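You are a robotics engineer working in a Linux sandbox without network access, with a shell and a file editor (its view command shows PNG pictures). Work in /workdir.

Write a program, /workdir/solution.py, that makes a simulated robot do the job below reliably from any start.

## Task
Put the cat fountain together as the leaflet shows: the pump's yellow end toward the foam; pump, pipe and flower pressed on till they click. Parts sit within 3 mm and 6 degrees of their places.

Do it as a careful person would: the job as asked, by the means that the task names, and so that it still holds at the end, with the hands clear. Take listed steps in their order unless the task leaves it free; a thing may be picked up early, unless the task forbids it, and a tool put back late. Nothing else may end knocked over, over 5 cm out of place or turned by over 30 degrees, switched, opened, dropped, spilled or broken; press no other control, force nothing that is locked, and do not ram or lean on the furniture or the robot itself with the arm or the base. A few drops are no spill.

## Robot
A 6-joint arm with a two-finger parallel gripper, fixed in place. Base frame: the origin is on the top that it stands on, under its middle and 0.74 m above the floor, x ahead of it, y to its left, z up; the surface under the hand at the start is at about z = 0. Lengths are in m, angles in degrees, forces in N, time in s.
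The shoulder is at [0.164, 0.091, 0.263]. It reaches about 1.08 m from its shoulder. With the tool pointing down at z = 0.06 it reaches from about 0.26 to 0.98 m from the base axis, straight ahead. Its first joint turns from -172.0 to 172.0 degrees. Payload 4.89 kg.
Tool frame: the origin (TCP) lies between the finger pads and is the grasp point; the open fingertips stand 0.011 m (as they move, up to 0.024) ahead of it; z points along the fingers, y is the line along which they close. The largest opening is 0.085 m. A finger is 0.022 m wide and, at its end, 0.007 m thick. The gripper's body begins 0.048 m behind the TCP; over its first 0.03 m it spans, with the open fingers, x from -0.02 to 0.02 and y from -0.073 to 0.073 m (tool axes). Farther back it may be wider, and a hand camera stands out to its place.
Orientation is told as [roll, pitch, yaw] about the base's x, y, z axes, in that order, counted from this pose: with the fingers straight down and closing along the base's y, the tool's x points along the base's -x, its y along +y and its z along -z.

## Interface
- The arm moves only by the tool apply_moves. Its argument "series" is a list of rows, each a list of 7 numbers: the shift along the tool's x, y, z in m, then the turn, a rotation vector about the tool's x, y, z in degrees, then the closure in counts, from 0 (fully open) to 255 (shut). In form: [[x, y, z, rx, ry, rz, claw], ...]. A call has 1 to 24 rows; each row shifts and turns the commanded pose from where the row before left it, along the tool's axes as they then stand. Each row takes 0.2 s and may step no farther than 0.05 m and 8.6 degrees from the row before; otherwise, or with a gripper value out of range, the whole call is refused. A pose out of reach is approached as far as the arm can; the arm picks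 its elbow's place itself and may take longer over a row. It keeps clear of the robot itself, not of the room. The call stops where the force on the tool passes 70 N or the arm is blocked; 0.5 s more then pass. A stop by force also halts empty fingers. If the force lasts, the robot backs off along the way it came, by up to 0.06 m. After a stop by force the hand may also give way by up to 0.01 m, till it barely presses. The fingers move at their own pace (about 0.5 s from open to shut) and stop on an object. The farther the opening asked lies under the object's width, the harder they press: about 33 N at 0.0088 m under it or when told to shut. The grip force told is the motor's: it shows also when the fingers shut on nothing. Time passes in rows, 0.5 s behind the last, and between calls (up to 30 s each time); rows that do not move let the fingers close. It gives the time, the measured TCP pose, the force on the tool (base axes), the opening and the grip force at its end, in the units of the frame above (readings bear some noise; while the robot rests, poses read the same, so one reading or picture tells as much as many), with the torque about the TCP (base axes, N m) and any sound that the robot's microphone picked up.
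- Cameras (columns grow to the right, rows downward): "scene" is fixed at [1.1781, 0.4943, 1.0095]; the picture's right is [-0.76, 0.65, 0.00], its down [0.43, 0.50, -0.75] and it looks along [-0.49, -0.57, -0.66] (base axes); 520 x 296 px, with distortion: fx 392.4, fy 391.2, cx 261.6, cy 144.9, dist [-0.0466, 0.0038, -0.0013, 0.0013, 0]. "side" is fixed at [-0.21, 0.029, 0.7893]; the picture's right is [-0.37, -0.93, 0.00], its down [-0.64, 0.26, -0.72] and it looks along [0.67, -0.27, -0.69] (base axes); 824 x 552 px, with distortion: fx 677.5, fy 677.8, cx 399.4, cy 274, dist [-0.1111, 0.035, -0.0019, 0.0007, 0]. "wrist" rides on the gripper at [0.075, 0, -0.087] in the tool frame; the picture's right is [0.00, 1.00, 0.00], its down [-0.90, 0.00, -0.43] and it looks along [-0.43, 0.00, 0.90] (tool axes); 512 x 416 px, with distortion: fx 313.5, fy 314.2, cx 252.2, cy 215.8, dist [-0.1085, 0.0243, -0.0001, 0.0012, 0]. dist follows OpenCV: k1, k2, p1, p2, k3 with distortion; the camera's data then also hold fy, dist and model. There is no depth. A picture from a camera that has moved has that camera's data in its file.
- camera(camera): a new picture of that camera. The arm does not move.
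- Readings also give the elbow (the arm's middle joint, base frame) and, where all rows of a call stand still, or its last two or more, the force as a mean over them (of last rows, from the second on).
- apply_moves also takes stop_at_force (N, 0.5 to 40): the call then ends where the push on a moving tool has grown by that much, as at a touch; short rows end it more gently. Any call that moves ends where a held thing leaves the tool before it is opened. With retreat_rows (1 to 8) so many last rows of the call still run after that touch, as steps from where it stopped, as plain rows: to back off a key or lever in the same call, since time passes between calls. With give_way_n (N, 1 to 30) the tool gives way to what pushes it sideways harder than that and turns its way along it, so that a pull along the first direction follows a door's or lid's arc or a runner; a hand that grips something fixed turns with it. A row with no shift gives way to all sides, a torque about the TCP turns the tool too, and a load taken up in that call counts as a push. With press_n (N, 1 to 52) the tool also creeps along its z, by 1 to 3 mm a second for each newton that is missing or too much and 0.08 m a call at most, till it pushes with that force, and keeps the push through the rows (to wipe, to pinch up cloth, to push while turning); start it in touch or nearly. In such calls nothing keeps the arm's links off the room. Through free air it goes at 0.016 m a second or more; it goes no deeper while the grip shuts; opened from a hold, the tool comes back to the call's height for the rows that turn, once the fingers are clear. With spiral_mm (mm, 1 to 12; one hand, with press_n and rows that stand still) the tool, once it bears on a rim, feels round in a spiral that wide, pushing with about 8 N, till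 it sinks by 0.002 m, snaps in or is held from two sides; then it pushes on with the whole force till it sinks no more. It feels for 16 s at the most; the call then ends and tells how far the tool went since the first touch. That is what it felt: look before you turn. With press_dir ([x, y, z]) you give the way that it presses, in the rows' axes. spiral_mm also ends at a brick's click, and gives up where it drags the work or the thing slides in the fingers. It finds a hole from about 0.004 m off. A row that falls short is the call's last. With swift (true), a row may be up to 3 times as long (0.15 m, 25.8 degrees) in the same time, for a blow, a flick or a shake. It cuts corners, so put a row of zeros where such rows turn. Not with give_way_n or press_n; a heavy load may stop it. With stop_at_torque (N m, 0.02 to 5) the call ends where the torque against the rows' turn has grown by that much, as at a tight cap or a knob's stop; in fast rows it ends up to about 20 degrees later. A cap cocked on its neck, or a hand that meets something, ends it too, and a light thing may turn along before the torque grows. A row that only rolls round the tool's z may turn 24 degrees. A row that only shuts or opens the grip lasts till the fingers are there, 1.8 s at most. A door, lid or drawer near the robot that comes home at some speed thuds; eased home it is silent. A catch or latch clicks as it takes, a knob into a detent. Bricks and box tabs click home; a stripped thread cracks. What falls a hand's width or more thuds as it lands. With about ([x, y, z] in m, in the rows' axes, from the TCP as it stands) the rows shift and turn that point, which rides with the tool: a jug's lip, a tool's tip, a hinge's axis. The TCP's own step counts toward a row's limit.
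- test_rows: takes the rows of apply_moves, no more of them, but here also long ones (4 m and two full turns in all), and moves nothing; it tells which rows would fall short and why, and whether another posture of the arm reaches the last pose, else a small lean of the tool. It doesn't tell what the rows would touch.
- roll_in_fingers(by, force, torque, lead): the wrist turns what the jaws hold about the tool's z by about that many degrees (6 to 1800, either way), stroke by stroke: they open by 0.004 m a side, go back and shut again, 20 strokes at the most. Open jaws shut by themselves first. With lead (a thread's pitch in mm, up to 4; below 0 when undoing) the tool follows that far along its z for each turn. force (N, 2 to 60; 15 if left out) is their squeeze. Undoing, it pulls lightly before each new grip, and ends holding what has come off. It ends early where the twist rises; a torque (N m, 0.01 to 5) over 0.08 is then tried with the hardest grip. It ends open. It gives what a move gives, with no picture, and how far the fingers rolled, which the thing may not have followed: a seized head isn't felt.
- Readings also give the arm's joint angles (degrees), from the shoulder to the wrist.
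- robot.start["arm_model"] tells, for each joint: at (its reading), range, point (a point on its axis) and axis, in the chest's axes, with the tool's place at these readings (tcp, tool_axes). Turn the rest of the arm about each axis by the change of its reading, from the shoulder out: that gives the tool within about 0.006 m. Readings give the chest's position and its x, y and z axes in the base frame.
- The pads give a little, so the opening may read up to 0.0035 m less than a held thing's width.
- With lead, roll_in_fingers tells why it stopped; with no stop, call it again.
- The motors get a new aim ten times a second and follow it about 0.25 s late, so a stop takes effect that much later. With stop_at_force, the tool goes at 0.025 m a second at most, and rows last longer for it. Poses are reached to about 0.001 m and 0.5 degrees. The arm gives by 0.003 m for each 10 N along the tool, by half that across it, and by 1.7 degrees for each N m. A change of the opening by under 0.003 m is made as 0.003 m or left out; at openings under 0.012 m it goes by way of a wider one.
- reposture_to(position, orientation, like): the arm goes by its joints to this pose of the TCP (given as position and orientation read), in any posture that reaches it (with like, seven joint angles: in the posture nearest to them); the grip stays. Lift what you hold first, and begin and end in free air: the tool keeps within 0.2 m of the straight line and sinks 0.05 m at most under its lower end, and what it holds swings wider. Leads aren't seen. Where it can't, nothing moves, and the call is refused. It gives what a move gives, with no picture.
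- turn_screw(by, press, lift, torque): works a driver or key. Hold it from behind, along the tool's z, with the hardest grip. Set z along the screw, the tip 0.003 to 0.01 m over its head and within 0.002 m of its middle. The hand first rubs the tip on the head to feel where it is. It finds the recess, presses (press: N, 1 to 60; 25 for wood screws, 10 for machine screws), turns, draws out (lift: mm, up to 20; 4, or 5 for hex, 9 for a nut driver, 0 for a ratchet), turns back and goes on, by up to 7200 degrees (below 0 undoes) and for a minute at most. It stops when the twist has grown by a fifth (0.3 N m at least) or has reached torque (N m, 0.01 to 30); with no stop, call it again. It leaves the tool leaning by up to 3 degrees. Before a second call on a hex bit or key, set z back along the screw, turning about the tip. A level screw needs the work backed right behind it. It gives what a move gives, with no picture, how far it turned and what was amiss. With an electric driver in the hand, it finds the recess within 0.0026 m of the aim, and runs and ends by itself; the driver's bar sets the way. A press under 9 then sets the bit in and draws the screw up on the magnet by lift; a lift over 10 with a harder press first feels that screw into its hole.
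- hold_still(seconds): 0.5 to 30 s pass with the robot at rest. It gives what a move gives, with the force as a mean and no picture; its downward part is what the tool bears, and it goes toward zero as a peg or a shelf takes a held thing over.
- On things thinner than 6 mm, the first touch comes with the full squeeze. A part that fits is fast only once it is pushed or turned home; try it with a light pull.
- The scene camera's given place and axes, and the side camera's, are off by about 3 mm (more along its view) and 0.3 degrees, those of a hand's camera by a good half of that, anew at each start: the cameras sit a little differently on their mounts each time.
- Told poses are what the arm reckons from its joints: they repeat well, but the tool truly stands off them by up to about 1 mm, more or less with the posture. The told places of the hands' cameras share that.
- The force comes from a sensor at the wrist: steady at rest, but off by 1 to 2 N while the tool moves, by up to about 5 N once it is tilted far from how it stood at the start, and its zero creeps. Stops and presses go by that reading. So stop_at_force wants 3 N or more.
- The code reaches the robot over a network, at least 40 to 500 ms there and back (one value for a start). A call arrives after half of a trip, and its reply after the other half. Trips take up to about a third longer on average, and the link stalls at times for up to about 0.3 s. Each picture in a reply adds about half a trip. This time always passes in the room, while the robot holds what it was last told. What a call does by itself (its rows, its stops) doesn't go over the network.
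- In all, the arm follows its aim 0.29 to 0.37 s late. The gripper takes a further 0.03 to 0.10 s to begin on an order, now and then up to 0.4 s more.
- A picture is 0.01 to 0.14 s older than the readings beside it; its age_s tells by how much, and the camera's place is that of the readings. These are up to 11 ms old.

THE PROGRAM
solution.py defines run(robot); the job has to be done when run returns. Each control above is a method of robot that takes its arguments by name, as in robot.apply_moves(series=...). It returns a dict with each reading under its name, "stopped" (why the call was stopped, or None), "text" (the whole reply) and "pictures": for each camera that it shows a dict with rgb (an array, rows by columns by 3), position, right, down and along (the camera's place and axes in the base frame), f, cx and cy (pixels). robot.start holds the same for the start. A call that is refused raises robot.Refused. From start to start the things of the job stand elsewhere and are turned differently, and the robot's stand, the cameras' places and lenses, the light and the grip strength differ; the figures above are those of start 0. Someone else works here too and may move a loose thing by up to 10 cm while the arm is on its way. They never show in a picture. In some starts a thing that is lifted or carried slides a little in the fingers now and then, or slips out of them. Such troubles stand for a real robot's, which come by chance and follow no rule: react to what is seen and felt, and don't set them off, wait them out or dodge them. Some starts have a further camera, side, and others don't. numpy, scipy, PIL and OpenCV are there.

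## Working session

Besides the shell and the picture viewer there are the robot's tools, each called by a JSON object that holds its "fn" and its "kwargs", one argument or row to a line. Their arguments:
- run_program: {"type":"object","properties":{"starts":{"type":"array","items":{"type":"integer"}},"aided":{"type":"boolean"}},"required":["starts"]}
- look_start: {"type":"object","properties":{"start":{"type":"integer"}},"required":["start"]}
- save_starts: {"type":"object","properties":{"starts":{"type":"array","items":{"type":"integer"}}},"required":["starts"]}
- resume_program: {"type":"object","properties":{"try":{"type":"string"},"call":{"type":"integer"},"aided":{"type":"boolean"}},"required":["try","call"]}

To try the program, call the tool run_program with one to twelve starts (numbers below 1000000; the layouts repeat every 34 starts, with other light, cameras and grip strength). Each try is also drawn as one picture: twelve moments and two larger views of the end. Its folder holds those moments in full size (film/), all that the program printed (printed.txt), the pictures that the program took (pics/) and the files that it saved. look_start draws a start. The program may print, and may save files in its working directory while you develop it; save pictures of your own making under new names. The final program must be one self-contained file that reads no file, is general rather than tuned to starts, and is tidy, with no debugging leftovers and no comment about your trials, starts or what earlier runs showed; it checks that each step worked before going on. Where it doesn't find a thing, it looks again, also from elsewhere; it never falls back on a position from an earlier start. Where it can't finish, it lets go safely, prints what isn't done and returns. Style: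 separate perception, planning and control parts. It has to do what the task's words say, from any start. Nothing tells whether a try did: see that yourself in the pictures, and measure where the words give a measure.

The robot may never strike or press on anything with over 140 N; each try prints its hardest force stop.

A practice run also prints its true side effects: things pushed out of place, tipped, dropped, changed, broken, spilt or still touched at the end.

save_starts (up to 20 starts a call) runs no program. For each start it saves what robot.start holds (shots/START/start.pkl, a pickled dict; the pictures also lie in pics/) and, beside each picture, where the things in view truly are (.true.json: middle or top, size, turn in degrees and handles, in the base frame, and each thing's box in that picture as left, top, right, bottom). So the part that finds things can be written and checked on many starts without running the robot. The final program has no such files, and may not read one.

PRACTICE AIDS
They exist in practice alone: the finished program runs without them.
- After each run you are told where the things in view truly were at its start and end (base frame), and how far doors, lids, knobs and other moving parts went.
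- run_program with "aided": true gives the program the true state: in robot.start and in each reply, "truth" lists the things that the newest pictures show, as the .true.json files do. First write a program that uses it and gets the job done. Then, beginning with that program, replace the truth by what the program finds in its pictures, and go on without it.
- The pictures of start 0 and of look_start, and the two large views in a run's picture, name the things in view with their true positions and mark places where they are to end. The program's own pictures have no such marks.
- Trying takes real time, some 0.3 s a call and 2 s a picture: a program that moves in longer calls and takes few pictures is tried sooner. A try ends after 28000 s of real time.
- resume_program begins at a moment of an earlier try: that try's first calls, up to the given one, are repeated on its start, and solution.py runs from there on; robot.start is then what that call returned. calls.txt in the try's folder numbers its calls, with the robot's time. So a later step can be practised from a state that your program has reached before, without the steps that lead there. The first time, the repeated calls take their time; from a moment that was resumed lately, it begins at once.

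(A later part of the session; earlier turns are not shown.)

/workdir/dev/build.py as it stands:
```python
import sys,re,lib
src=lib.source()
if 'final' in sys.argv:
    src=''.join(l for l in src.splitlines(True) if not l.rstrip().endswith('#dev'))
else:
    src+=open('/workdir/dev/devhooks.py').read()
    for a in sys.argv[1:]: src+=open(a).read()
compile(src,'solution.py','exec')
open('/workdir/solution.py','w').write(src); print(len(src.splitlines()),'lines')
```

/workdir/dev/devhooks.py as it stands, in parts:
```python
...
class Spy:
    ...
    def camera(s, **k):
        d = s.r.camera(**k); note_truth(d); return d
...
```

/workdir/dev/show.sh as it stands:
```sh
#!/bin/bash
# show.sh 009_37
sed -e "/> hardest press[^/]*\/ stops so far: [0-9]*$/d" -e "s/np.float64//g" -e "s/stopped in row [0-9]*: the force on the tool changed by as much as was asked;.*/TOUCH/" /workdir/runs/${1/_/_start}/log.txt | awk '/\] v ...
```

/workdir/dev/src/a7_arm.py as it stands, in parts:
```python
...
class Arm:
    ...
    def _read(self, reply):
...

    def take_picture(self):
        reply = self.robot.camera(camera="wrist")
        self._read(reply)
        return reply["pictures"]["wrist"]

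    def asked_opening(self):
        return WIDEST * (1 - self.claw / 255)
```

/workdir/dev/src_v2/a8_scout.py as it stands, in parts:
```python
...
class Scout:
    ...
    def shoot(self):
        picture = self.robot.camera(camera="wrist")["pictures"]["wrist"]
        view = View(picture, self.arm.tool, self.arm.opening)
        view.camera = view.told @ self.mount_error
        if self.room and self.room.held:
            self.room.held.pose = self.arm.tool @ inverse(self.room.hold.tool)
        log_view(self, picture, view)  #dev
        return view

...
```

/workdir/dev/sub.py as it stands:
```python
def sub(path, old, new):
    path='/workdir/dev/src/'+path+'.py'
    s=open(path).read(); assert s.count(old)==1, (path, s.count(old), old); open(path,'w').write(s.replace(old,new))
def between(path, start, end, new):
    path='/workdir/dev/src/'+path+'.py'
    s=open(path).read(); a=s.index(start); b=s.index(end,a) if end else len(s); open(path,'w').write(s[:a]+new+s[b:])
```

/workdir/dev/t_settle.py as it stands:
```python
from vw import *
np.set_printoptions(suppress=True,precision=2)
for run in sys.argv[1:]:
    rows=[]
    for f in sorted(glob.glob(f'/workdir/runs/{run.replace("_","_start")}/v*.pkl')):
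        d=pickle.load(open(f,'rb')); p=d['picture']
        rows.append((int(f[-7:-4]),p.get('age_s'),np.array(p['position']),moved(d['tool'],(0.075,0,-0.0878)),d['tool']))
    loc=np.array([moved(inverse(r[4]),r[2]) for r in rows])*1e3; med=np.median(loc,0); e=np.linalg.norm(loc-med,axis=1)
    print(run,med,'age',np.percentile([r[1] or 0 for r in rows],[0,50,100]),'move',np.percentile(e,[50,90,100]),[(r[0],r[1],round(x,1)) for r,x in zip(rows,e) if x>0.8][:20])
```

{"fn": "run_program", "kwargs": {
  "starts": [42,47,49,50,52,53,54,56,57,58,59,60],
  "aided": true
}}

```text
start 42: the program crashed; ended at 8 s after 2 calls; force stops 0; side effects: none; picture: runs/018_start42/film.png
truly, at the start (base frame, m): fountain bowl middle [0.44, -0.139, 0.035], turned 63.0 degrees; foam strainer middle [0.382, 0.313, 0.014], turned 169.0 degrees; filter holder middle [0.595, -0.323, 0.015], turned -37.0 degrees; carbon filter middle [0.657, -0.086, 0.008], turned 140.0 degrees; carbon filter middle [0.895, -0.287, 0.008], turned 158.0 degrees; drinking dish middle [0.39, 0.117, 0.017], turned -145.0 degrees; fountain pump middle [0.485, 0.316, 0.02], turned -79.0 degrees; riser pipe middle [0.725, -0.186, 0.011], turned -61.0 degrees; flower spout middle [0.891, -0.088, 0.014], turned 75.0 degrees
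truly, at the end (base frame, m): fountain bowl middle [0.44, -0.139, 0.035], turned 63.0 degrees; foam strainer middle [0.382, 0.313, 0.014], turned 169.0 degrees; filter holder middle [0.595, -0.323, 0.015], turned -37.0 degrees; carbon filter middle [0.657, -0.086, 0.008], turned 140.0 degrees; carbon filter middle [0.895, -0.287, 0.008], turned 158.0 degrees; drinking dish middle [0.39, 0.117, 0.017], turned -145.0 degrees; fountain pump middle [0.485, 0.316, 0.02], turned -79.0 degrees; riser pipe middle [0.725, -0.186, 0.011], turned -61.0 degrees; flower spout middle [0.891, -0.088, 0.014], turned 75.0 degrees; leaflet middle [0.759, 0.165, 0.133], turned -52.0 degrees
Traceback (most recent call last):
  File "solution.py", line 2049, in run
    _run(Spy(robot))
    ~~~~^^^^^^^^^^^^
  File "solution.py", line 1997, in run
    job.assemble()
    ~~~~~~~~~~~~^^
  File "solution.py", line 1696, in assemble
    self.persist("bowl", self.scout.measure_bowl)
    ~~~~~~~~~~~~^^^^^^^^^^^^^^^^^^^^^^^^^^^^^^^^^
  File "solution.py", line 1710, in persist
    return action()
  File "solution.py", line 1595, in measure_bowl
    view = self.look_at(centre, span, room.bowl, [view.tool for view in views])
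  File "solution.py", line 1572, in look_at
    return self.shoot()
           ~~~~~~~~~~^^
  File "solution.py", line 1547, in shoot
    picture = self.arm.take_picture()
  File "solution.py", line 1525, in take_picture
    self._read(reply)
    ~~~~~~~~~~^^^^^^^
  File "solution.py", line 1462, in _read
    rotation = Rotation.from_euler("xyz", reply["orientation"], degrees=True).as_matrix()
                                          ~~~~~^^^^^^^^^^^^^^^
KeyError: 'orientation'

start 47: the program crashed; ended at 9 s after 2 calls; force stops 0; side effects: none; picture: runs/018_start47/film.png
truly, at the start (base frame, m): fountain bowl middle [0.413, 0.066, 0.035], turned 3.0 degrees; foam strainer middle [0.165, 0.252, 0.014], turned 32.0 degrees; filter holder middle [0.717, 0.144, 0.015], turned 11.0 degrees; carbon filter middle [0.611, 0.456, 0.008], turned 48.0 degrees; carbon filter middle [0.848, 0.399, 0.008], turned 7.0 degrees; drinking dish middle [0.33, 0.28, 0.017], turned -3.0 degrees; fountain pump middle [0.135, 0.611, 0.02], turned 0.0 degrees; riser pipe middle [0.68, 0.265, 0.011], turned -177.0 degrees; flower spout middle [0.502, 0.358, 0.014], turned -143.0 degrees
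truly, at the end (base frame, m): fountain bowl middle [0.413, 0.066, 0.035], turned 3.0 degrees; foam strainer middle [0.165, 0.252, 0.014], turned 32.0 degrees; filter holder middle [0.717, 0.144, 0.015], turned 11.0 degrees; carbon filter middle [0.611, 0.456, 0.008], turned 48.0 degrees; carbon filter middle [0.848, 0.399, 0.008], turned 7.0 degrees; drinking dish middle [0.33, 0.28, 0.017], turned -3.0 degrees; fountain pump middle [0.135, 0.611, 0.02], turned 0.0 degrees; riser pipe middle [0.68, 0.265, 0.011], turned -177.0 degrees; flower spout middle [0.502, 0.358, 0.014], turned -143.0 degrees
Traceback (most recent call last):
  File "solution.py", line 2049, in run
    _run(Spy(robot))
    ~~~~^^^^^^^^^^^^
  File "solution.py", line 1997, in run
    job.assemble()
    ~~~~~~~~~~~~^^
  File "solution.py", line 1696, in assemble
    self.persist("bowl", self.scout.measure_bowl)
    ~~~~~~~~~~~~^^^^^^^^^^^^^^^^^^^^^^^^^^^^^^^^^
  File "solution.py", line 1710, in persist
    return action()
  File "solution.py", line 1595, in measure_bowl
    view = self.look_at(centre, span, room.bowl, [view.tool for view in views])
  File "solution.py", line 1572, in look_at
    return self.shoot()
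           ~~~~~~~~~~^^
  File "solution.py", line 1547, in shoot
    picture = self.arm.take_picture()
  File "solution.py", line 1525, in take_picture
    self._read(reply)
    ~~~~~~~~~~^^^^^^^
  File "solution.py", line 1462, in _read
    rotation = Rotation.from_euler("xyz", reply["orientation"], degrees=True).as_matrix()
                                          ~~~~~^^^^^^^^^^^^^^^
KeyError: 'orientation'

start 49: the program crashed; ended at 8 s after 2 calls; force stops 0; side effects: none; picture: runs/018_start49/film.png
truly, at the start (base frame, m): fountain bowl middle [0.542, -0.246, 0.035], turned -177.0 degrees; foam strainer middle [0.892, -0.336, 0.014], turned -10.0 degrees; filter holder middle [0.322, -0.111, 0.015], turned 77.0 degrees; carbon filter middle [0.519, -0.397, 0.008], turned 176.0 degrees; carbon filter middle [0.15, -0.424, 0.008], turned -108.0 degrees; drinking dish middle [0.756, -0.379, 0.017], turned 84.0 degrees; fountain pump middle [0.825, -0.199, 0.02], turned 95.0 degrees; riser pipe middle [0.322, -0.285, 0.011], turned 20.0 degrees; flower spout middle [0.421, -0.446, 0.014], turned 121.0 degrees
truly, at the end (base frame, m): fountain bowl middle [0.542, -0.246, 0.035], turned -177.0 degrees; foam strainer middle [0.892, -0.336, 0.014], turned -10.0 degrees; filter holder middle [0.322, -0.111, 0.015], turned 77.0 degrees; carbon filter middle [0.519, -0.397, 0.008], turned 176.0 degrees; carbon filter middle [0.15, -0.424, 0.008], turned -108.0 degrees; drinking dish middle [0.756, -0.379, 0.017], turned 84.0 degrees; fountain pump middle [0.825, -0.199, 0.02], turned 95.0 degrees; riser pipe middle [0.322, -0.285, 0.011], turned 20.0 degrees; flower spout middle [0.421, -0.446, 0.014], turned 121.0 degrees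; leaflet middle [0.446, -0.614, 0.133], turned 178.0 degrees
Traceback (most recent call last):
  File "solution.py", line 2049, in run
    _run(Spy(robot))
    ~~~~^^^^^^^^^^^^
  File "solution.py", line 1997, in run
    job.assemble()
    ~~~~~~~~~~~~^^
  File "solution.py", line 1696, in assemble
    self.persist("bowl", self.scout.measure_bowl)
    ~~~~~~~~~~~~^^^^^^^^^^^^^^^^^^^^^^^^^^^^^^^^^
  File "solution.py", line 1710, in persist
    return action()
  File "solution.py", line 1595, in measure_bowl
    view = self.look_at(centre, span, room.bowl, [view.tool for view in views])
  File "solution.py", line 1572, in look_at
    return self.shoot()
           ~~~~~~~~~~^^
  File "solution.py", line 1547, in shoot
    picture = self.arm.take_picture()
  File "solution.py", line 1525, in take_picture
    self._read(reply)
    ~~~~~~~~~~^^^^^^^
  File "solution.py", line 1462, in _read
    rotation = Rotation.from_euler("xyz", reply["orientation"], degrees=True).as_matrix()
                                          ~~~~~^^^^^^^^^^^^^^^
KeyError: 'orientation'

start 50: the program crashed; ended at 6 s after 2 calls; force stops 0; side effects: none; picture: runs/018_start50/film.png
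truly, at the start (base frame, m): fountain bowl middle [0.526, -0.193, 0.035], turned 95.0 degrees; foam strainer middle [0.929, -0.216, 0.014], turned 149.0 degrees; filter holder middle [0.309, -0.111, 0.015], turned 81.0 degrees; carbon filter middle [0.5, -0.407, 0.008], turned -132.0 degrees; carbon filter middle [0.327, -0.407, 0.008], turned -16.0 degrees; drinking dish middle [0.738, -0.381, 0.017], turned 92.0 degrees; fountain pump middle [0.73, -0.195, 0.02], turned 123.0 degrees; riser pipe middle [0.198, -0.392, 0.011], turned 117.0 degrees; flower spout middle [0.308, -0.29, 0.014], turned -84.0 degrees; long oak board middle [-0.02, -0.37, 0.008], turned 179.0 degrees; leaflet middle [0.552, -0.627, 0.133], turned -180.0 degrees
truly, at the end (base frame, m): fountain bowl middle [0.526, -0.193, 0.035], turned 95.0 degrees; foam strainer middle [0.929, -0.216, 0.014], turned 149.0 degrees; filter holder middle [0.309, -0.111, 0.015], turned 81.0 degrees; carbon filter middle [0.5, -0.407, 0.008], turned -132.0 degrees; carbon filter middle [0.327, -0.407, 0.008], turned -16.0 degrees; drinking dish middle [0.738, -0.381, 0.017], turned 92.0 degrees; fountain pump middle [0.73, -0.195, 0.02], turned 123.0 degrees; riser pipe middle [0.198, -0.392, 0.011], turned 117.0 degrees; flower spout middle [0.308, -0.29, 0.014], turned -84.0 degrees; long oak board middle [-0.02, -0.37, 0.008], turned 179.0 degrees; leaflet middle [0.552, -0.627, 0.133], turned -180.0 degrees
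Traceback (most recent call last):
  File "solution.py", line 2049, in run
    _run(Spy(robot))
    ~~~~^^^^^^^^^^^^
  File "solution.py", line 1997, in run
    job.assemble()
    ~~~~~~~~~~~~^^
  File "solution.py", line 1694, in assemble
    self.scout.find_room()
    ~~~~~~~~~~~~~~~~~~~~^^
  File "solution.py", line 1586, in find_room
    views.append(self.shoot())
                 ~~~~~~~~~~^^
  File "solution.py", line 1547, in shoot
    picture = self.arm.take_picture()
  File "solution.py", line 1525, in take_picture
    self._read(reply)
    ~~~~~~~~~~^^^^^^^
  File "solution.py", line 1462, in _read
    rotation = Rotation.from_euler("xyz", reply["orientation"], degrees=True).as_matrix()
                                          ~~~~~^^^^^^^^^^^^^^^
KeyError: 'orientation'

start 52: the program crashed; ended at 9 s after 2 calls; force stops 0; side effects: none; picture: runs/018_start52/film.png
truly, at the start (base frame, m): fountain bowl middle [0.348, 0.028, 0.035], turned -146.0 degrees; foam strainer middle [0.138, 0.436, 0.014], turned -132.0 degrees; filter holder middle [0.421, -0.229, 0.015], turned -116.0 degrees; carbon filter middle [0.492, 0.143, 0.008], turned 174.0 degrees; carbon filter middle [0.566, 0.096, 0.008], turned -45.0 degrees; drinking dish middle [0.29, 0.272, 0.017], turned -125.0 degrees; fountain pump middle [0.102, 0.338, 0.02], turned 1.0 degrees; riser pipe middle [0.612, 0.012, 0.011], turned 100.0 degrees; flower spout middle [0.738, -0.108, 0.014], turned -102.0 degrees; leaflet middle [0.653, 0.309, 0.133], turned -44.0 degrees
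truly, at the end (base frame, m): fountain bowl middle [0.348, 0.028, 0.035], turned -146.0 degrees; foam strainer middle [0.138, 0.436, 0.014], turned -132.0 degrees; filter holder middle [0.421, -0.229, 0.015], turned -116.0 degrees; carbon filter middle [0.492, 0.143, 0.008], turned 174.0 degrees; carbon filter middle [0.566, 0.096, 0.008], turned -45.0 degrees; drinking dish middle [0.29, 0.272, 0.017], turned -125.0 degrees; fountain pump middle [0.102, 0.338, 0.02], turned 1.0 degrees; riser pipe middle [0.612, 0.012, 0.011], turned 100.0 degrees; flower spout middle [0.738, -0.108, 0.014], turned -102.0 degrees; leaflet middle [0.653, 0.309, 0.133], turned -44.0 degrees
Traceback (most recent call last):
  File "solution.py", line 2049, in run
    _run(Spy(robot))
    ~~~~^^^^^^^^^^^^
  File "solution.py", line 1997, in run
    job.assemble()
    ~~~~~~~~~~~~^^
  File "solution.py", line 1696, in assemble
    self.persist("bowl", self.scout.measure_bowl)
    ~~~~~~~~~~~~^^^^^^^^^^^^^^^^^^^^^^^^^^^^^^^^^
  File "solution.py", line 1710, in persist
    return action()
  File "solution.py", line 1595, in measure_bowl
    view = self.look_at(centre, span, room.bowl, [view.tool for view in views])
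  File "solution.py", line 1572, in look_at
    return self.shoot()
           ~~~~~~~~~~^^
  File "solution.py", line 1547, in shoot
    picture = self.arm.take_picture()
  File "solution.py", line 1525, in take_picture
    self._read(reply)
    ~~~~~~~~~~^^^^^^^
  File "solution.py", line 1462, in _read
    rotation = Rotation.from_euler("xyz", reply["orientation"], degrees=True).as_matrix()
                                          ~~~~~^^^^^^^^^^^^^^^
KeyError: 'orientation'

start 53: the program crashed; ended at 8 s after 2 calls; force stops 0; side effects: none; picture: runs/018_start53/film.png
truly, at the start (base frame, m): fountain bowl middle [0.21, -0.536, 0.035], turned 3.0 degrees; foam strainer middle [0.163, -0.248, 0.014], turned 36.0 degrees; filter holder middle [0.21, -0.784, 0.015], turned -61.0 degrees; carbon filter middle [0.467, -0.509, 0.008], turned 69.0 degrees; carbon filter middle [0.374, -0.834, 0.008], turned 174.0 degrees; drinking dish middle [0.44, -0.258, 0.017], turned -29.0 degrees; fountain pump middle [0.163, -0.369, 0.02], turned -105.0 degrees; riser pipe middle [0.541, -0.857, 0.011], turned 15.0 degrees; flower spout middle [0.449, -0.683, 0.014], turned 14.0 degrees
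truly, at the end (base frame, m): fountain bowl middle [0.21, -0.536, 0.035], turned 3.0 degrees; foam strainer middle [0.163, -0.248, 0.014], turned 36.0 degrees; filter holder middle [0.21, -0.784, 0.015], turned -61.0 degrees; carbon filter middle [0.467, -0.509, 0.008], turned 69.0 degrees; carbon filter middle [0.374, -0.834, 0.008], turned 174.0 degrees; drinking dish middle [0.44, -0.258, 0.017], turned -29.0 degrees; fountain pump middle [0.163, -0.369, 0.02], turned -105.0 degrees; riser pipe middle [0.541, -0.857, 0.011], turned 15.0 degrees; flower spout middle [0.449, -0.683, 0.014], turned 14.0 degrees; leaflet middle [0.676, -0.569, 0.133], turned -90.0 degrees
Traceback (most recent call last):
  File "solution.py", line 2049, in run
    _run(Spy(robot))
    ~~~~^^^^^^^^^^^^
  File "solution.py", line 1997, in run
    job.assemble()
    ~~~~~~~~~~~~^^
  File "solution.py", line 1696, in assemble
    self.persist("bowl", self.scout.measure_bowl)
    ~~~~~~~~~~~~^^^^^^^^^^^^^^^^^^^^^^^^^^^^^^^^^
  File "solution.py", line 1710, in persist
    return action()
  File "solution.py", line 1595, in measure_bowl
    view = self.look_at(centre, span, room.bowl, [view.tool for view in views])
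  File "solution.py", line 1572, in look_at
    return self.shoot()
           ~~~~~~~~~~^^
  File "solution.py", line 1547, in shoot
    picture = self.arm.take_picture()
  File "solution.py", line 1525, in take_picture
    self._read(reply)
    ~~~~~~~~~~^^^^^^^
  File "solution.py", line 1462, in _read
    rotation = Rotation.from_euler("xyz", reply["orientation"], degrees=True).as_matrix()
                                          ~~~~~^^^^^^^^^^^^^^^
KeyError: 'orientation'

start 54: the program crashed; ended at 10 s after 2 calls; force stops 0; side effects: none; picture: runs/018_start54/film.png
truly, at the start (base frame, m): fountain bowl middle [0.18, -0.484, 0.035], turned -55.0 degrees; foam strainer middle [0.268, -0.309, 0.014], turned -173.0 degrees; filter holder middle [0.102, -0.729, 0.015], turned 162.0 degrees; carbon filter middle [0.408, -0.586, 0.008], turned 93.0 degrees; carbon filter middle [0.375, -0.835, 0.008], turned -158.0 degrees; drinking dish middle [0.404, -0.418, 0.017], turned 83.0 degrees; fountain pump middle [0.48, -0.225, 0.02], turned -122.0 degrees; riser pipe middle [0.455, -0.928, 0.011], turned -81.0 degrees; flower spout middle [0.321, -0.681, 0.014], turned -180.0 degrees
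truly, at the end (base frame, m): fountain bowl middle [0.18, -0.484, 0.035], turned -55.0 degrees; foam strainer middle [0.268, -0.309, 0.014], turned -173.0 degrees; filter holder middle [0.102, -0.729, 0.015], turned 162.0 degrees; carbon filter middle [0.408, -0.586, 0.008], turned 93.0 degrees; carbon filter middle [0.375, -0.835, 0.008], turned -158.0 degrees; drinking dish middle [0.404, -0.418, 0.017], turned 83.0 degrees; fountain pump middle [0.48, -0.225, 0.02], turned -122.0 degrees; riser pipe middle [0.455, -0.928, 0.011], turned -81.0 degrees; flower spout middle [0.321, -0.681, 0.014], turned -180.0 degrees
Traceback (most recent call last):
  File "solution.py", line 2049, in run
    _run(Spy(robot))
    ~~~~^^^^^^^^^^^^
  File "solution.py", line 1997, in run
    job.assemble()
    ~~~~~~~~~~~~^^
  File "solution.py", line 1696, in assemble
    self.persist("bowl", self.scout.measure_bowl)
    ~~~~~~~~~~~~^^^^^^^^^^^^^^^^^^^^^^^^^^^^^^^^^
  File "solution.py", line 1710, in persist
    return action()
  File "solution.py", line 1595, in measure_bowl
    view = self.look_at(centre, span, room.bowl, [view.tool for view in views])
  File "solution.py", line 1572, in look_at
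    return self.shoot()
           ~~~~~~~~~~^^
  File "solution.py", line 1547, in shoot
    picture = self.arm.take_picture()
  File "solution.py", line 1525, in take_picture
    self._read(reply)
    ~~~~~~~~~~^^^^^^^
  File "solution.py", line 1462, in _read
    rotation = Rotation.from_euler("xyz", reply["orientation"], degrees=True).as_matrix()
                                          ~~~~~^^^^^^^^^^^^^^^
KeyError: 'orientation'

start 56: the program crashed; ended at 9 s after 2 calls; force stops 0; side effects: none; picture: runs/018_start56/film.png
truly, at the start (base frame, m): fountain bowl middle [0.38, -0.473, 0.035], turned 57.0 degrees; foam strainer middle [0.485, -0.31, 0.014], turned 140.0 degrees; filter holder middle [0.364, -0.709, 0.015], turned 5.0 degrees; carbon filter middle [0.464, -0.921, 0.008], turned -28.0 degrees; carbon filter middle [0.509, -0.745, 0.008], turned -173.0 degrees; drinking dish middle [0.266, -0.193, 0.017], turned -155.0 degrees; fountain pump middle [0.504, -0.233, 0.02], turned -133.0 degrees; riser pipe middle [0.174, -0.867, 0.011], turned 32.0 degrees; flower spout middle [0.307, -0.907, 0.014], turned 92.0 degrees
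truly, at the end (base frame, m): fountain bowl middle [0.38, -0.473, 0.035], turned 57.0 degrees; foam strainer middle [0.485, -0.31, 0.014], turned 140.0 degrees; filter holder middle [0.364, -0.709, 0.015], turned 5.0 degrees; carbon filter middle [0.464, -0.921, 0.008], turned -28.0 degrees; carbon filter middle [0.509, -0.745, 0.008], turned -173.0 degrees; drinking dish middle [0.266, -0.193, 0.017], turned -155.0 degrees; fountain pump middle [0.504, -0.233, 0.02], turned -133.0 degrees; riser pipe middle [0.174, -0.867, 0.011], turned 32.0 degrees; flower spout middle [0.307, -0.907, 0.014], turned 92.0 degrees; leaflet middle [0.671, -0.577, 0.133], turned -86.0 degrees
Traceback (most recent call last):
  File "solution.py", line 2049, in run
    _run(Spy(robot))
    ~~~~^^^^^^^^^^^^
  File "solution.py", line 1997, in run
    job.assemble()
    ~~~~~~~~~~~~^^
  File "solution.py", line 1696, in assemble
    self.persist("bowl", self.scout.measure_bowl)
    ~~~~~~~~~~~~^^^^^^^^^^^^^^^^^^^^^^^^^^^^^^^^^
  File "solution.py", line 1710, in persist
    return action()
  File "solution.py", line 1595, in measure_bowl
    view = self.look_at(centre, span, room.bowl, [view.tool for view in views])
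  File "solution.py", line 1572, in look_at
    return self.shoot()
           ~~~~~~~~~~^^
  File "solution.py", line 1547, in shoot
    picture = self.arm.take_picture()
  File "solution.py", line 1525, in take_picture
    self._read(reply)
    ~~~~~~~~~~^^^^^^^
  File "solution.py", line 1462, in _read
    rotation = Rotation.from_euler("xyz", reply["orientation"], degrees=True).as_matrix()
                                          ~~~~~^^^^^^^^^^^^^^^
KeyError: 'orientation'

start 57: the program crashed; ended at 11 s after 2 calls; force stops 0; side effects: none; picture: runs/018_start57/film.png
truly, at the start (base frame, m): fountain bowl middle [0.62, 0.421, 0.035], turned 64.0 degrees; foam strainer middle [0.86, 0.324, 0.014], turned 111.0 degrees; filter holder middle [0.448, 0.226, 0.015], turned -28.0 degrees; carbon filter middle [0.586, 0.068, 0.008], turned 32.0 degrees; carbon filter middle [0.471, -0.09, 0.008], turned 153.0 degrees; drinking dish middle [0.69, 0.181, 0.017], turned 44.0 degrees; fountain pump middle [0.955, 0.39, 0.02], turned -129.0 degrees; riser pipe middle [0.343, -0.171, 0.011], turned 178.0 degrees; flower spout middle [0.274, 0.192, 0.014], turned 156.0 degrees; long oak board middle [0.248, -0.276, 0.008], turned -136.0 degrees; leaflet middle [0.824, -0.049, 0.133], turned -133.0 degrees
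truly, at the end (base frame, m): fountain bowl middle [0.62, 0.421, 0.035], turned 64.0 degrees; foam strainer middle [0.86, 0.324, 0.014], turned 111.0 degrees; filter holder middle [0.448, 0.226, 0.015], turned -28.0 degrees; carbon filter middle [0.586, 0.068, 0.008], turned 32.0 degrees; carbon filter middle [0.471, -0.09, 0.008], turned 153.0 degrees; drinking dish middle [0.69, 0.181, 0.017], turned 44.0 degrees; fountain pump middle [0.955, 0.39, 0.02], turned -129.0 degrees; riser pipe middle [0.343, -0.171, 0.011], turned 178.0 degrees; flower spout middle [0.274, 0.192, 0.014], turned 156.0 degrees
Traceback (most recent call last):
  File "solution.py", line 2049, in run
    _run(Spy(robot))
    ~~~~^^^^^^^^^^^^
  File "solution.py", line 1997, in run
    job.assemble()
    ~~~~~~~~~~~~^^
  File "solution.py", line 1696, in assemble
    self.persist("bowl", self.scout.measure_bowl)
    ~~~~~~~~~~~~^^^^^^^^^^^^^^^^^^^^^^^^^^^^^^^^^
  File "solution.py", line 1710, in persist
    return action()
  File "solution.py", line 1595, in measure_bowl
    view = self.look_at(centre, span, room.bowl, [view.tool for view in views])
  File "solution.py", line 1572, in look_at
    return self.shoot()
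           ~~~~~~~~~~^^
  File "solution.py", line 1547, in shoot
    picture = self.arm.take_picture()
  File "solution.py", line 1525, in take_picture
    self._read(reply)
    ~~~~~~~~~~^^^^^^^
  File "solution.py", line 1462, in _read
    rotation = Rotation.from_euler("xyz", reply["orientation"], degrees=True).as_matrix()
                                          ~~~~~^^^^^^^^^^^^^^^
KeyError: 'orientation'

start 58: the program crashed; ended at 8 s after 2 calls; force stops 0; side effects: none; picture: runs/018_start58/film.png
truly, at the start (base frame, m): fountain bowl middle [0.588, -0.182, 0.035], turned 164.0 degrees; foam strainer middle [0.781, -0.27, 0.014], turned 60.0 degrees; filter holder middle [0.297, -0.17, 0.015], turned -162.0 degrees; carbon filter middle [0.533, -0.398, 0.008], turned 171.0 degrees; carbon filter middle [0.309, -0.462, 0.008], turned -29.0 degrees; drinking dish middle [0.714, -0.424, 0.017], turned 171.0 degrees; fountain pump middle [0.913, -0.341, 0.02], turned 142.0 degrees; riser pipe middle [0.394, -0.36, 0.011], turned -70.0 degrees; flower spout middle [0.162, -0.474, 0.014], turned 93.0 degrees
truly, at the end (base frame, m): fountain bowl middle [0.588, -0.182, 0.035], turned 164.0 degrees; foam strainer middle [0.781, -0.27, 0.014], turned 60.0 degrees; filter holder middle [0.297, -0.17, 0.015], turned -162.0 degrees; carbon filter middle [0.533, -0.398, 0.008], turned 171.0 degrees; carbon filter middle [0.309, -0.462, 0.008], turned -29.0 degrees; drinking dish middle [0.714, -0.424, 0.017], turned 171.0 degrees; fountain pump middle [0.913, -0.341, 0.02], turned 142.0 degrees; riser pipe middle [0.394, -0.36, 0.011], turned -70.0 degrees; flower spout middle [0.162, -0.474, 0.014], turned 93.0 degrees
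Traceback (most recent call last):
  File "solution.py", line 2049, in run
    _run(Spy(robot))
    ~~~~^^^^^^^^^^^^
  File "solution.py", line 1997, in run
    job.assemble()
    ~~~~~~~~~~~~^^
  File "solution.py", line 1696, in assemble
    self.persist("bowl", self.scout.measure_bowl)
    ~~~~~~~~~~~~^^^^^^^^^^^^^^^^^^^^^^^^^^^^^^^^^
  File "solution.py", line 1710, in persist
    return action()
  File "solution.py", line 1595, in measure_bowl
    view = self.look_at(centre, span, room.bowl, [view.tool for view in views])
  File "solution.py", line 1572, in look_at
    return self.shoot()
           ~~~~~~~~~~^^
  File "solution.py", line 1547, in shoot
    picture = self.arm.take_picture()
  File "solution.py", line 1525, in take_picture
    self._read(reply)
    ~~~~~~~~~~^^^^^^^
  File "solution.py", line 1462, in _read
    rotation = Rotation.from_euler("xyz", reply["orientation"], degrees=True).as_matrix()
                                          ~~~~~^^^^^^^^^^^^^^^
KeyError: 'orientation'

start 59: the program crashed; ended at 10 s after 2 calls; force stops 0; side effects: none; picture: runs/018_start59/film.png
truly, at the start (base frame, m): fountain bowl middle [0.639, -0.241, 0.035], turned 0.0 degrees; foam strainer middle [0.591, -0.545, 0.014], turned -88.0 degrees; filter holder middle [0.31, -0.223, 0.015], turned 171.0 degrees; carbon filter middle [0.405, -0.464, 0.008], turned 151.0 degrees; carbon filter middle [0.189, -0.49, 0.008], turned 104.0 degrees; drinking dish middle [0.667, -0.429, 0.017], turned 175.0 degrees; fountain pump middle [0.944, -0.249, 0.02], turned 36.0 degrees; riser pipe middle [0.169, -0.287, 0.038], turned 158.0 degrees; flower spout middle [0.144, -0.372, 0.014], turned 12.0 degrees; long oak board middle [-0.02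, -0.42, 0.008], turned 179.0 degrees
truly, at the end (base frame, m): fountain bowl middle [0.639, -0.241, 0.035], turned 0.0 degrees; foam strainer middle [0.591, -0.545, 0.014], turned -88.0 degrees; filter holder middle [0.31, -0.223, 0.015], turned 171.0 degrees; carbon filter middle [0.405, -0.464, 0.008], turned 151.0 degrees; carbon filter middle [0.189, -0.49, 0.008], turned 104.0 degrees; drinking dish middle [0.667, -0.429, 0.017], turned 175.0 degrees; fountain pump middle [0.944, -0.249, 0.02], turned 36.0 degrees; riser pipe middle [0.169, -0.287, 0.038], turned 158.0 degrees; flower spout middle [0.144, -0.372, 0.014], turned 12.0 degrees
Traceback (most recent call last):
  File "solution.py", line 2049, in run
    _run(Spy(robot))
    ~~~~^^^^^^^^^^^^
  File "solution.py", line 1997, in run
    job.assemble()
    ~~~~~~~~~~~~^^
  File "solution.py", line 1696, in assemble
    self.persist("bowl", self.scout.measure_bowl)
    ~~~~~~~~~~~~^^^^^^^^^^^^^^^^^^^^^^^^^^^^^^^^^
  File "solution.py", line 1710, in persist
    return action()
  File "solution.py", line 1595, in measure_bowl
    view = self.look_at(centre, span, room.bowl, [view.tool for view in views])
  File "solution.py", line 1572, in look_at
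    return self.shoot()
           ~~~~~~~~~~^^
  File "solution.py", line 1547, in shoot
    picture = self.arm.take_picture()
  File "solution.py", line 1525, in take_picture
    self._read(reply)
    ~~~~~~~~~~^^^^^^^
  File "solution.py", line 1462, in _read
    rotation = Rotation.from_euler("xyz", reply["orientation"], degrees=True).as_matrix()
                                          ~~~~~^^^^^^^^^^^^^^^
KeyError: 'orientation'

start 60: the program crashed; ended at 11 s after 2 calls; force stops 0; side effects: none; picture: runs/018_start60/film.png
truly, at the start (base frame, m): fountain bowl middle [0.557, -0.133, 0.035], turned -15.0 degrees; foam strainer middle [0.77, -0.213, 0.014], turned -28.0 degrees; filter holder middle [0.286, -0.225, 0.015], turned -81.0 degrees; carbon filter middle [0.561, -0.295, 0.008], turned 62.0 degrees; carbon filter middle [0.157, -0.423, 0.008], turned -128.0 degrees; drinking dish middle [0.807, -0.34, 0.017], turned 6.0 degrees; fountain pump middle [0.847, -0.485, 0.02], turned -118.0 degrees; riser pipe middle [0.242, -0.067, 0.038], turned -168.0 degrees; flower spout middle [0.135, -0.3, 0.014], turned -109.0 degrees; long oak board middle [-0.02, -0.37, 0.008], turned 179.0 degrees; leaflet middle [0.543, -0.542, 0.133], turned -179.0 degrees
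truly, at the end (base frame, m): fountain bowl middle [0.557, -0.133, 0.035], turned -15.0 degrees; foam strainer middle [0.77, -0.213, 0.014], turned -28.0 degrees; filter holder middle [0.286, -0.225, 0.015], turned -81.0 degrees; carbon filter middle [0.561, -0.295, 0.008], turned 62.0 degrees; carbon filter middle [0.157, -0.423, 0.008], turned -128.0 degrees; drinking dish middle [0.807, -0.34, 0.017], turned 6.0 degrees; fountain pump middle [0.847, -0.485, 0.02], turned -118.0 degrees; riser pipe middle [0.242, -0.067, 0.038], turned -168.0 degrees; flower spout middle [0.135, -0.3, 0.014], turned -109.0 degrees; leaflet middle [0.543, -0.542, 0.133], turned -179.0 degrees
Traceback (most recent call last):
  File "solution.py", line 2049, in run
    _run(Spy(robot))
    ~~~~^^^^^^^^^^^^
  File "solution.py", line 1997, in run
    job.assemble()
    ~~~~~~~~~~~~^^
  File "solution.py", line 1696, in assemble
    self.persist("bowl", self.scout.measure_bowl)
    ~~~~~~~~~~~~^^^^^^^^^^^^^^^^^^^^^^^^^^^^^^^^^
  File "solution.py", line 1710, in persist
    return action()
  File "solution.py", line 1595, in measure_bowl
    view = self.look_at(centre, span, room.bowl, [view.tool for view in views])
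  File "solution.py", line 1572, in look_at
    return self.shoot()
           ~~~~~~~~~~^^
  File "solution.py", line 1547, in shoot
    picture = self.arm.take_picture()
  File "solution.py", line 1525, in take_picture
    self._read(reply)
    ~~~~~~~~~~^^^^^^^
  File "solution.py", line 1462, in _read
    rotation = Rotation.from_euler("xyz", reply["orientation"], degrees=True).as_matrix()
                                          ~~~~~^^^^^^^^^^^^^^^
KeyError: 'orientation'
```

```bash
cd /workdir/dev && python3 - <<'E'
from sub import *
sub('a8_scout','''        picture = self.arm.take_picture()
''','''        picture = self.robot.camera(camera="wrist")["pictures"]["wrist"]
''')
sub('a7_arm','''    def take_picture(self):
        reply = self.robot.camera(camera="wrist")
        self._read(reply)
        return reply["pictures"]["wrist"]

''','')
E
python3 build.py
```

```text
2044 lines
```

{"fn": "run_program", "kwargs": {
  "starts": [47],
  "aided": true
}}

```text
start 47: the program ran to its end; ended at 427 s after 268 calls; force stops 0; side effects: none; picture: runs/019_start47/film.png
truly, at the start (base frame, m): fountain bowl middle [0.413, 0.066, 0.035], turned 3.0 degrees; foam strainer middle [0.165, 0.252, 0.014], turned 32.0 degrees; filter holder middle [0.717, 0.144, 0.015], turned 11.0 degrees; carbon filter middle [0.611, 0.456, 0.008], turned 48.0 degrees; carbon filter middle [0.848, 0.399, 0.008], turned 7.0 degrees; drinking dish middle [0.33, 0.28, 0.017], turned -3.0 degrees; fountain pump middle [0.135, 0.611, 0.02], turned 0.0 degrees; riser pipe middle [0.68, 0.265, 0.011], turned -177.0 degrees; flower spout middle [0.502, 0.358, 0.014], turned -143.0 degrees
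truly, at the end (base frame, m): fountain bowl middle [0.413, 0.066, 0.035], turned 3.0 degrees; foam strainer middle [0.452, 0.068, 0.02], turned -177.0 degrees; filter holder middle [0.413, 0.065, 0.063], turned 3.0 degrees; carbon filter middle [0.467, 0.069, 0.06], turned 3.0 degrees; carbon filter middle [0.358, 0.062, 0.06], turned 3.0 degrees; drinking dish middle [0.413, 0.065, 0.081], turned 3.0 degrees; fountain pump middle [0.413, 0.066, 0.026], turned 3.0 degrees; riser pipe middle [0.413, 0.066, 0.076], turned -63.0 degrees; flower spout middle [0.413, 0.066, 0.118], turned -177.0 degrees
dish: the arm stopped on its way (stopped in row 6: the held thing left the tool; the commanded pose is now the measured one)
then: the part has left the fingers
The fountain is put together.
```

```bash
cd /workdir/dev && python3 t_settle.py 019_47; ./show.sh 019_47 | grep -E "PLAN|touch|CHECK|snap|leant|thud|SQUARE|^[a-z]" | grep -v "^v[0-9]" | cut -c1-170
```

```text
019_47 [ 75.26   0.07 -87.93] age [0.09 0.1  0.12] move [0.43 0.7  0.97] [(28, 0.086, np.float64(0.9)), (29, 0.101, np.float64(0.9)), (63, 0.117, np.float64(1.0))]
[69] PLAN pump True 0.1 0.03 0.0
[101] touch pump [0.8  0.12 1.38] [-0.2  -0.07 -0.43] [ 0.7 -0.4  0.1] True
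[102]    > heard: snap
[107] CHECK pump [-0.11  0.25  0.  ] [ 0.    0.   -0.48] 0.68 [ 3.49 -1.49 -0.25] [-3.27 -8.86 -0.72] 0.72 True
[107] PLAN foam True 0.57 10.01 10.0
[138] touch foam [ 0.   -0.05  0.7 ] [ 0.14  0.13 -0.04] [ 0.1 -0.6  1.2] True
[142] CHECK foam [ 0.01 -0.36  0.  ] [ 0.    0.   -0.03] 0.69 [ 7.21 -0.37  1.64] [  0.44 -26.15   0.  ] 0.83 False
[142] PLAN pipe True 3.06 35.0 57.6
[172] touch pipe [-0.04  0.08  8.01] [-0.05 -0.   -0.07] [ 0.1 -0.3  1.5] True
[173] touch pipe [-0.18  0.09  7.91] [-0.05 -0.   -0.07] [-0.2 -0.1  2.8] True
[177] touch pipe [0.49 0.25 7.8 ] [ 0.1  -0.37 -0.15] [-0.1  0.   1.7] True
[178] touch pipe [0.48 0.28 7.77] [-0.06 -0.27 -0.21] [-0.1 -0.2  1.6] True
[182] touch pipe [ 0.29 -0.15  7.77] [-0.05 -0.11 -0.13] [0.4 0.  1.8] True
[184] touch pipe [-0.02 -0.07  7.73] [-0.05 -0.01 -0.13] [ 0.  -0.2  1.9] True
[187] touch pipe [ 0.53 -0.37  7.75] [-0.04 -0.16 -0.1 ] [0.2 0.  2.1] True
[188] touch pipe [ 0.32 -0.28  7.75] [-0.04 -0.16 -0.1 ] [-0.4 -0.4  2.3] True
[192] touch pipe [-0.2   0.24  7.71] [-0.05 -0.01 -0.11] [-0.1 -0.2  1.9] True
[194] touch pipe [-0.56  0.19  7.31] [-0.05 -0.01 -0.11] [ 0.1 -0.7  0.3] True
[197] touch pipe [0.19 0.75 7.86] [0.39 0.05 0.04] [-0.2  0.3  1.9] True
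[199] touch pipe [0.05 0.76 7.86] [0.39 0.05 0.04] [-0.4  0.2  2.2] True
[202] touch pipe [-0.23 -0.6   7.63] [-0.04 -0.14  0.09] [0.3 0.  2. ] True
[204] touch pipe [-0.37 -0.59  7.63] [-0.04 -0.14  0.09] [0.1 0.  2.3] True
[207] touch pipe [-0.52 -0.75  7.71] [-0.09  0.01  0.03] [-0.1  0.1  1.8] True
[209] touch pipe [-0.66 -0.74  7.71] [-0.09  0.01  0.03] [-0.2  0.   1.9] True
[213] touch pipe [-1.01 -0.02  6.08] [-0.1   0.08  0.02] [ 0.3 -0.7  0.6] True
[215] touch pipe [-1.15 -0.01  0.88] [-0.1   0.08  0.02] [ 0.2 -0.4  2.7] True
[218] CHECK pipe [ 0.95 -0.27  0.  ] [0.   0.   0.02] 0.63 [ 0.21 -0.29  2.23] [ 0.01 -0.21  0.46] 0.65 False
[230]    > heard: snap
[235] PLAN filter holder True 0.03 0.06 0.0
[263] touch holder [ 1.2  -0.31  0.72] [ 0.02 -0.09  0.22] [ 0.  -0.5  0.5] True
[267] CHECK filter holder [-0.31  0.23  0.  ] [0.   0.   0.18] 0.81 [-0.26  0.37  0.79] [0.12 0.16 0.13] 0.82 False
[267] PLAN first filter True 0.26 0.01 0.0
[294] touch filter [0.13 0.48 1.  ] [0.15 0.01 0.21] [ 0.  -0.3  1.6] True
[298] CHECK first filter [-0.13  0.68  0.  ] [0.   0.   0.26] 0.75 [1.12 0.74 0.1 ] [ 0.21 -5.03  0.29] 0.78 False
[298] PLAN second filter True 0.31 0.02 0.0
[326] touch filter [ 0.5   0.04 -0.12] [-0.02  0.01 -0.04] [ 0.6 -0.7  0.6] True
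[330] CHECK second filter [0.26 0.12 0.  ] [0.   0.   0.08] 0.75 [ 1.52  0.12 -0.06] [-0.06 -5.25  0.15] 0.77 False
[330] PLAN dish True 0.09 0.05 0.0
dish: the arm stopped on its way (stopped in row 6: the held thing left the tool; the commanded pose is now the measured one)
then: the part has left the fingers
[352] PLAN dish True 0.09 0.05 0.0
[377] touch dish [ 0.25 -0.08  3.2 ] [ 0.21  0.07 -0.02] [-0.1 -0.3 -1.7] True
[378] touch dish [0.16 0.02 3.1 ] [ 0.21  0.07 -0.02] [ 0.   0.  -1.9] True
[384] touch dish [-0.49  0.07  0.48] [-0.01  0.19 -0.03] [ 0.  -0.2 -1.6] True
[388] CHECK dish [-0.29  0.92  0.  ] [0.   0.   0.12] 0.77 [-0.3   1.03  0.16] [ 0.22 -0.02  0.12] 0.77 False
[388] PLAN flower True 0.0 0.01 0.0
[413] touch flower [-0.13 -0.04  2.42] [-0.03 -0.05 -0.17] [ 0.5 -0.4 -0.2] True
[417]    > heard: snap
[422] CHECK flower [ 0.12 -0.14  0.  ] [0.   0.   0.93] 0.52 [-0.69  0.26  2.  ] [0.74 0.37 0.41] 0.55 True
[425] SQUARE -0.05 -0.7,-0.5,0
```

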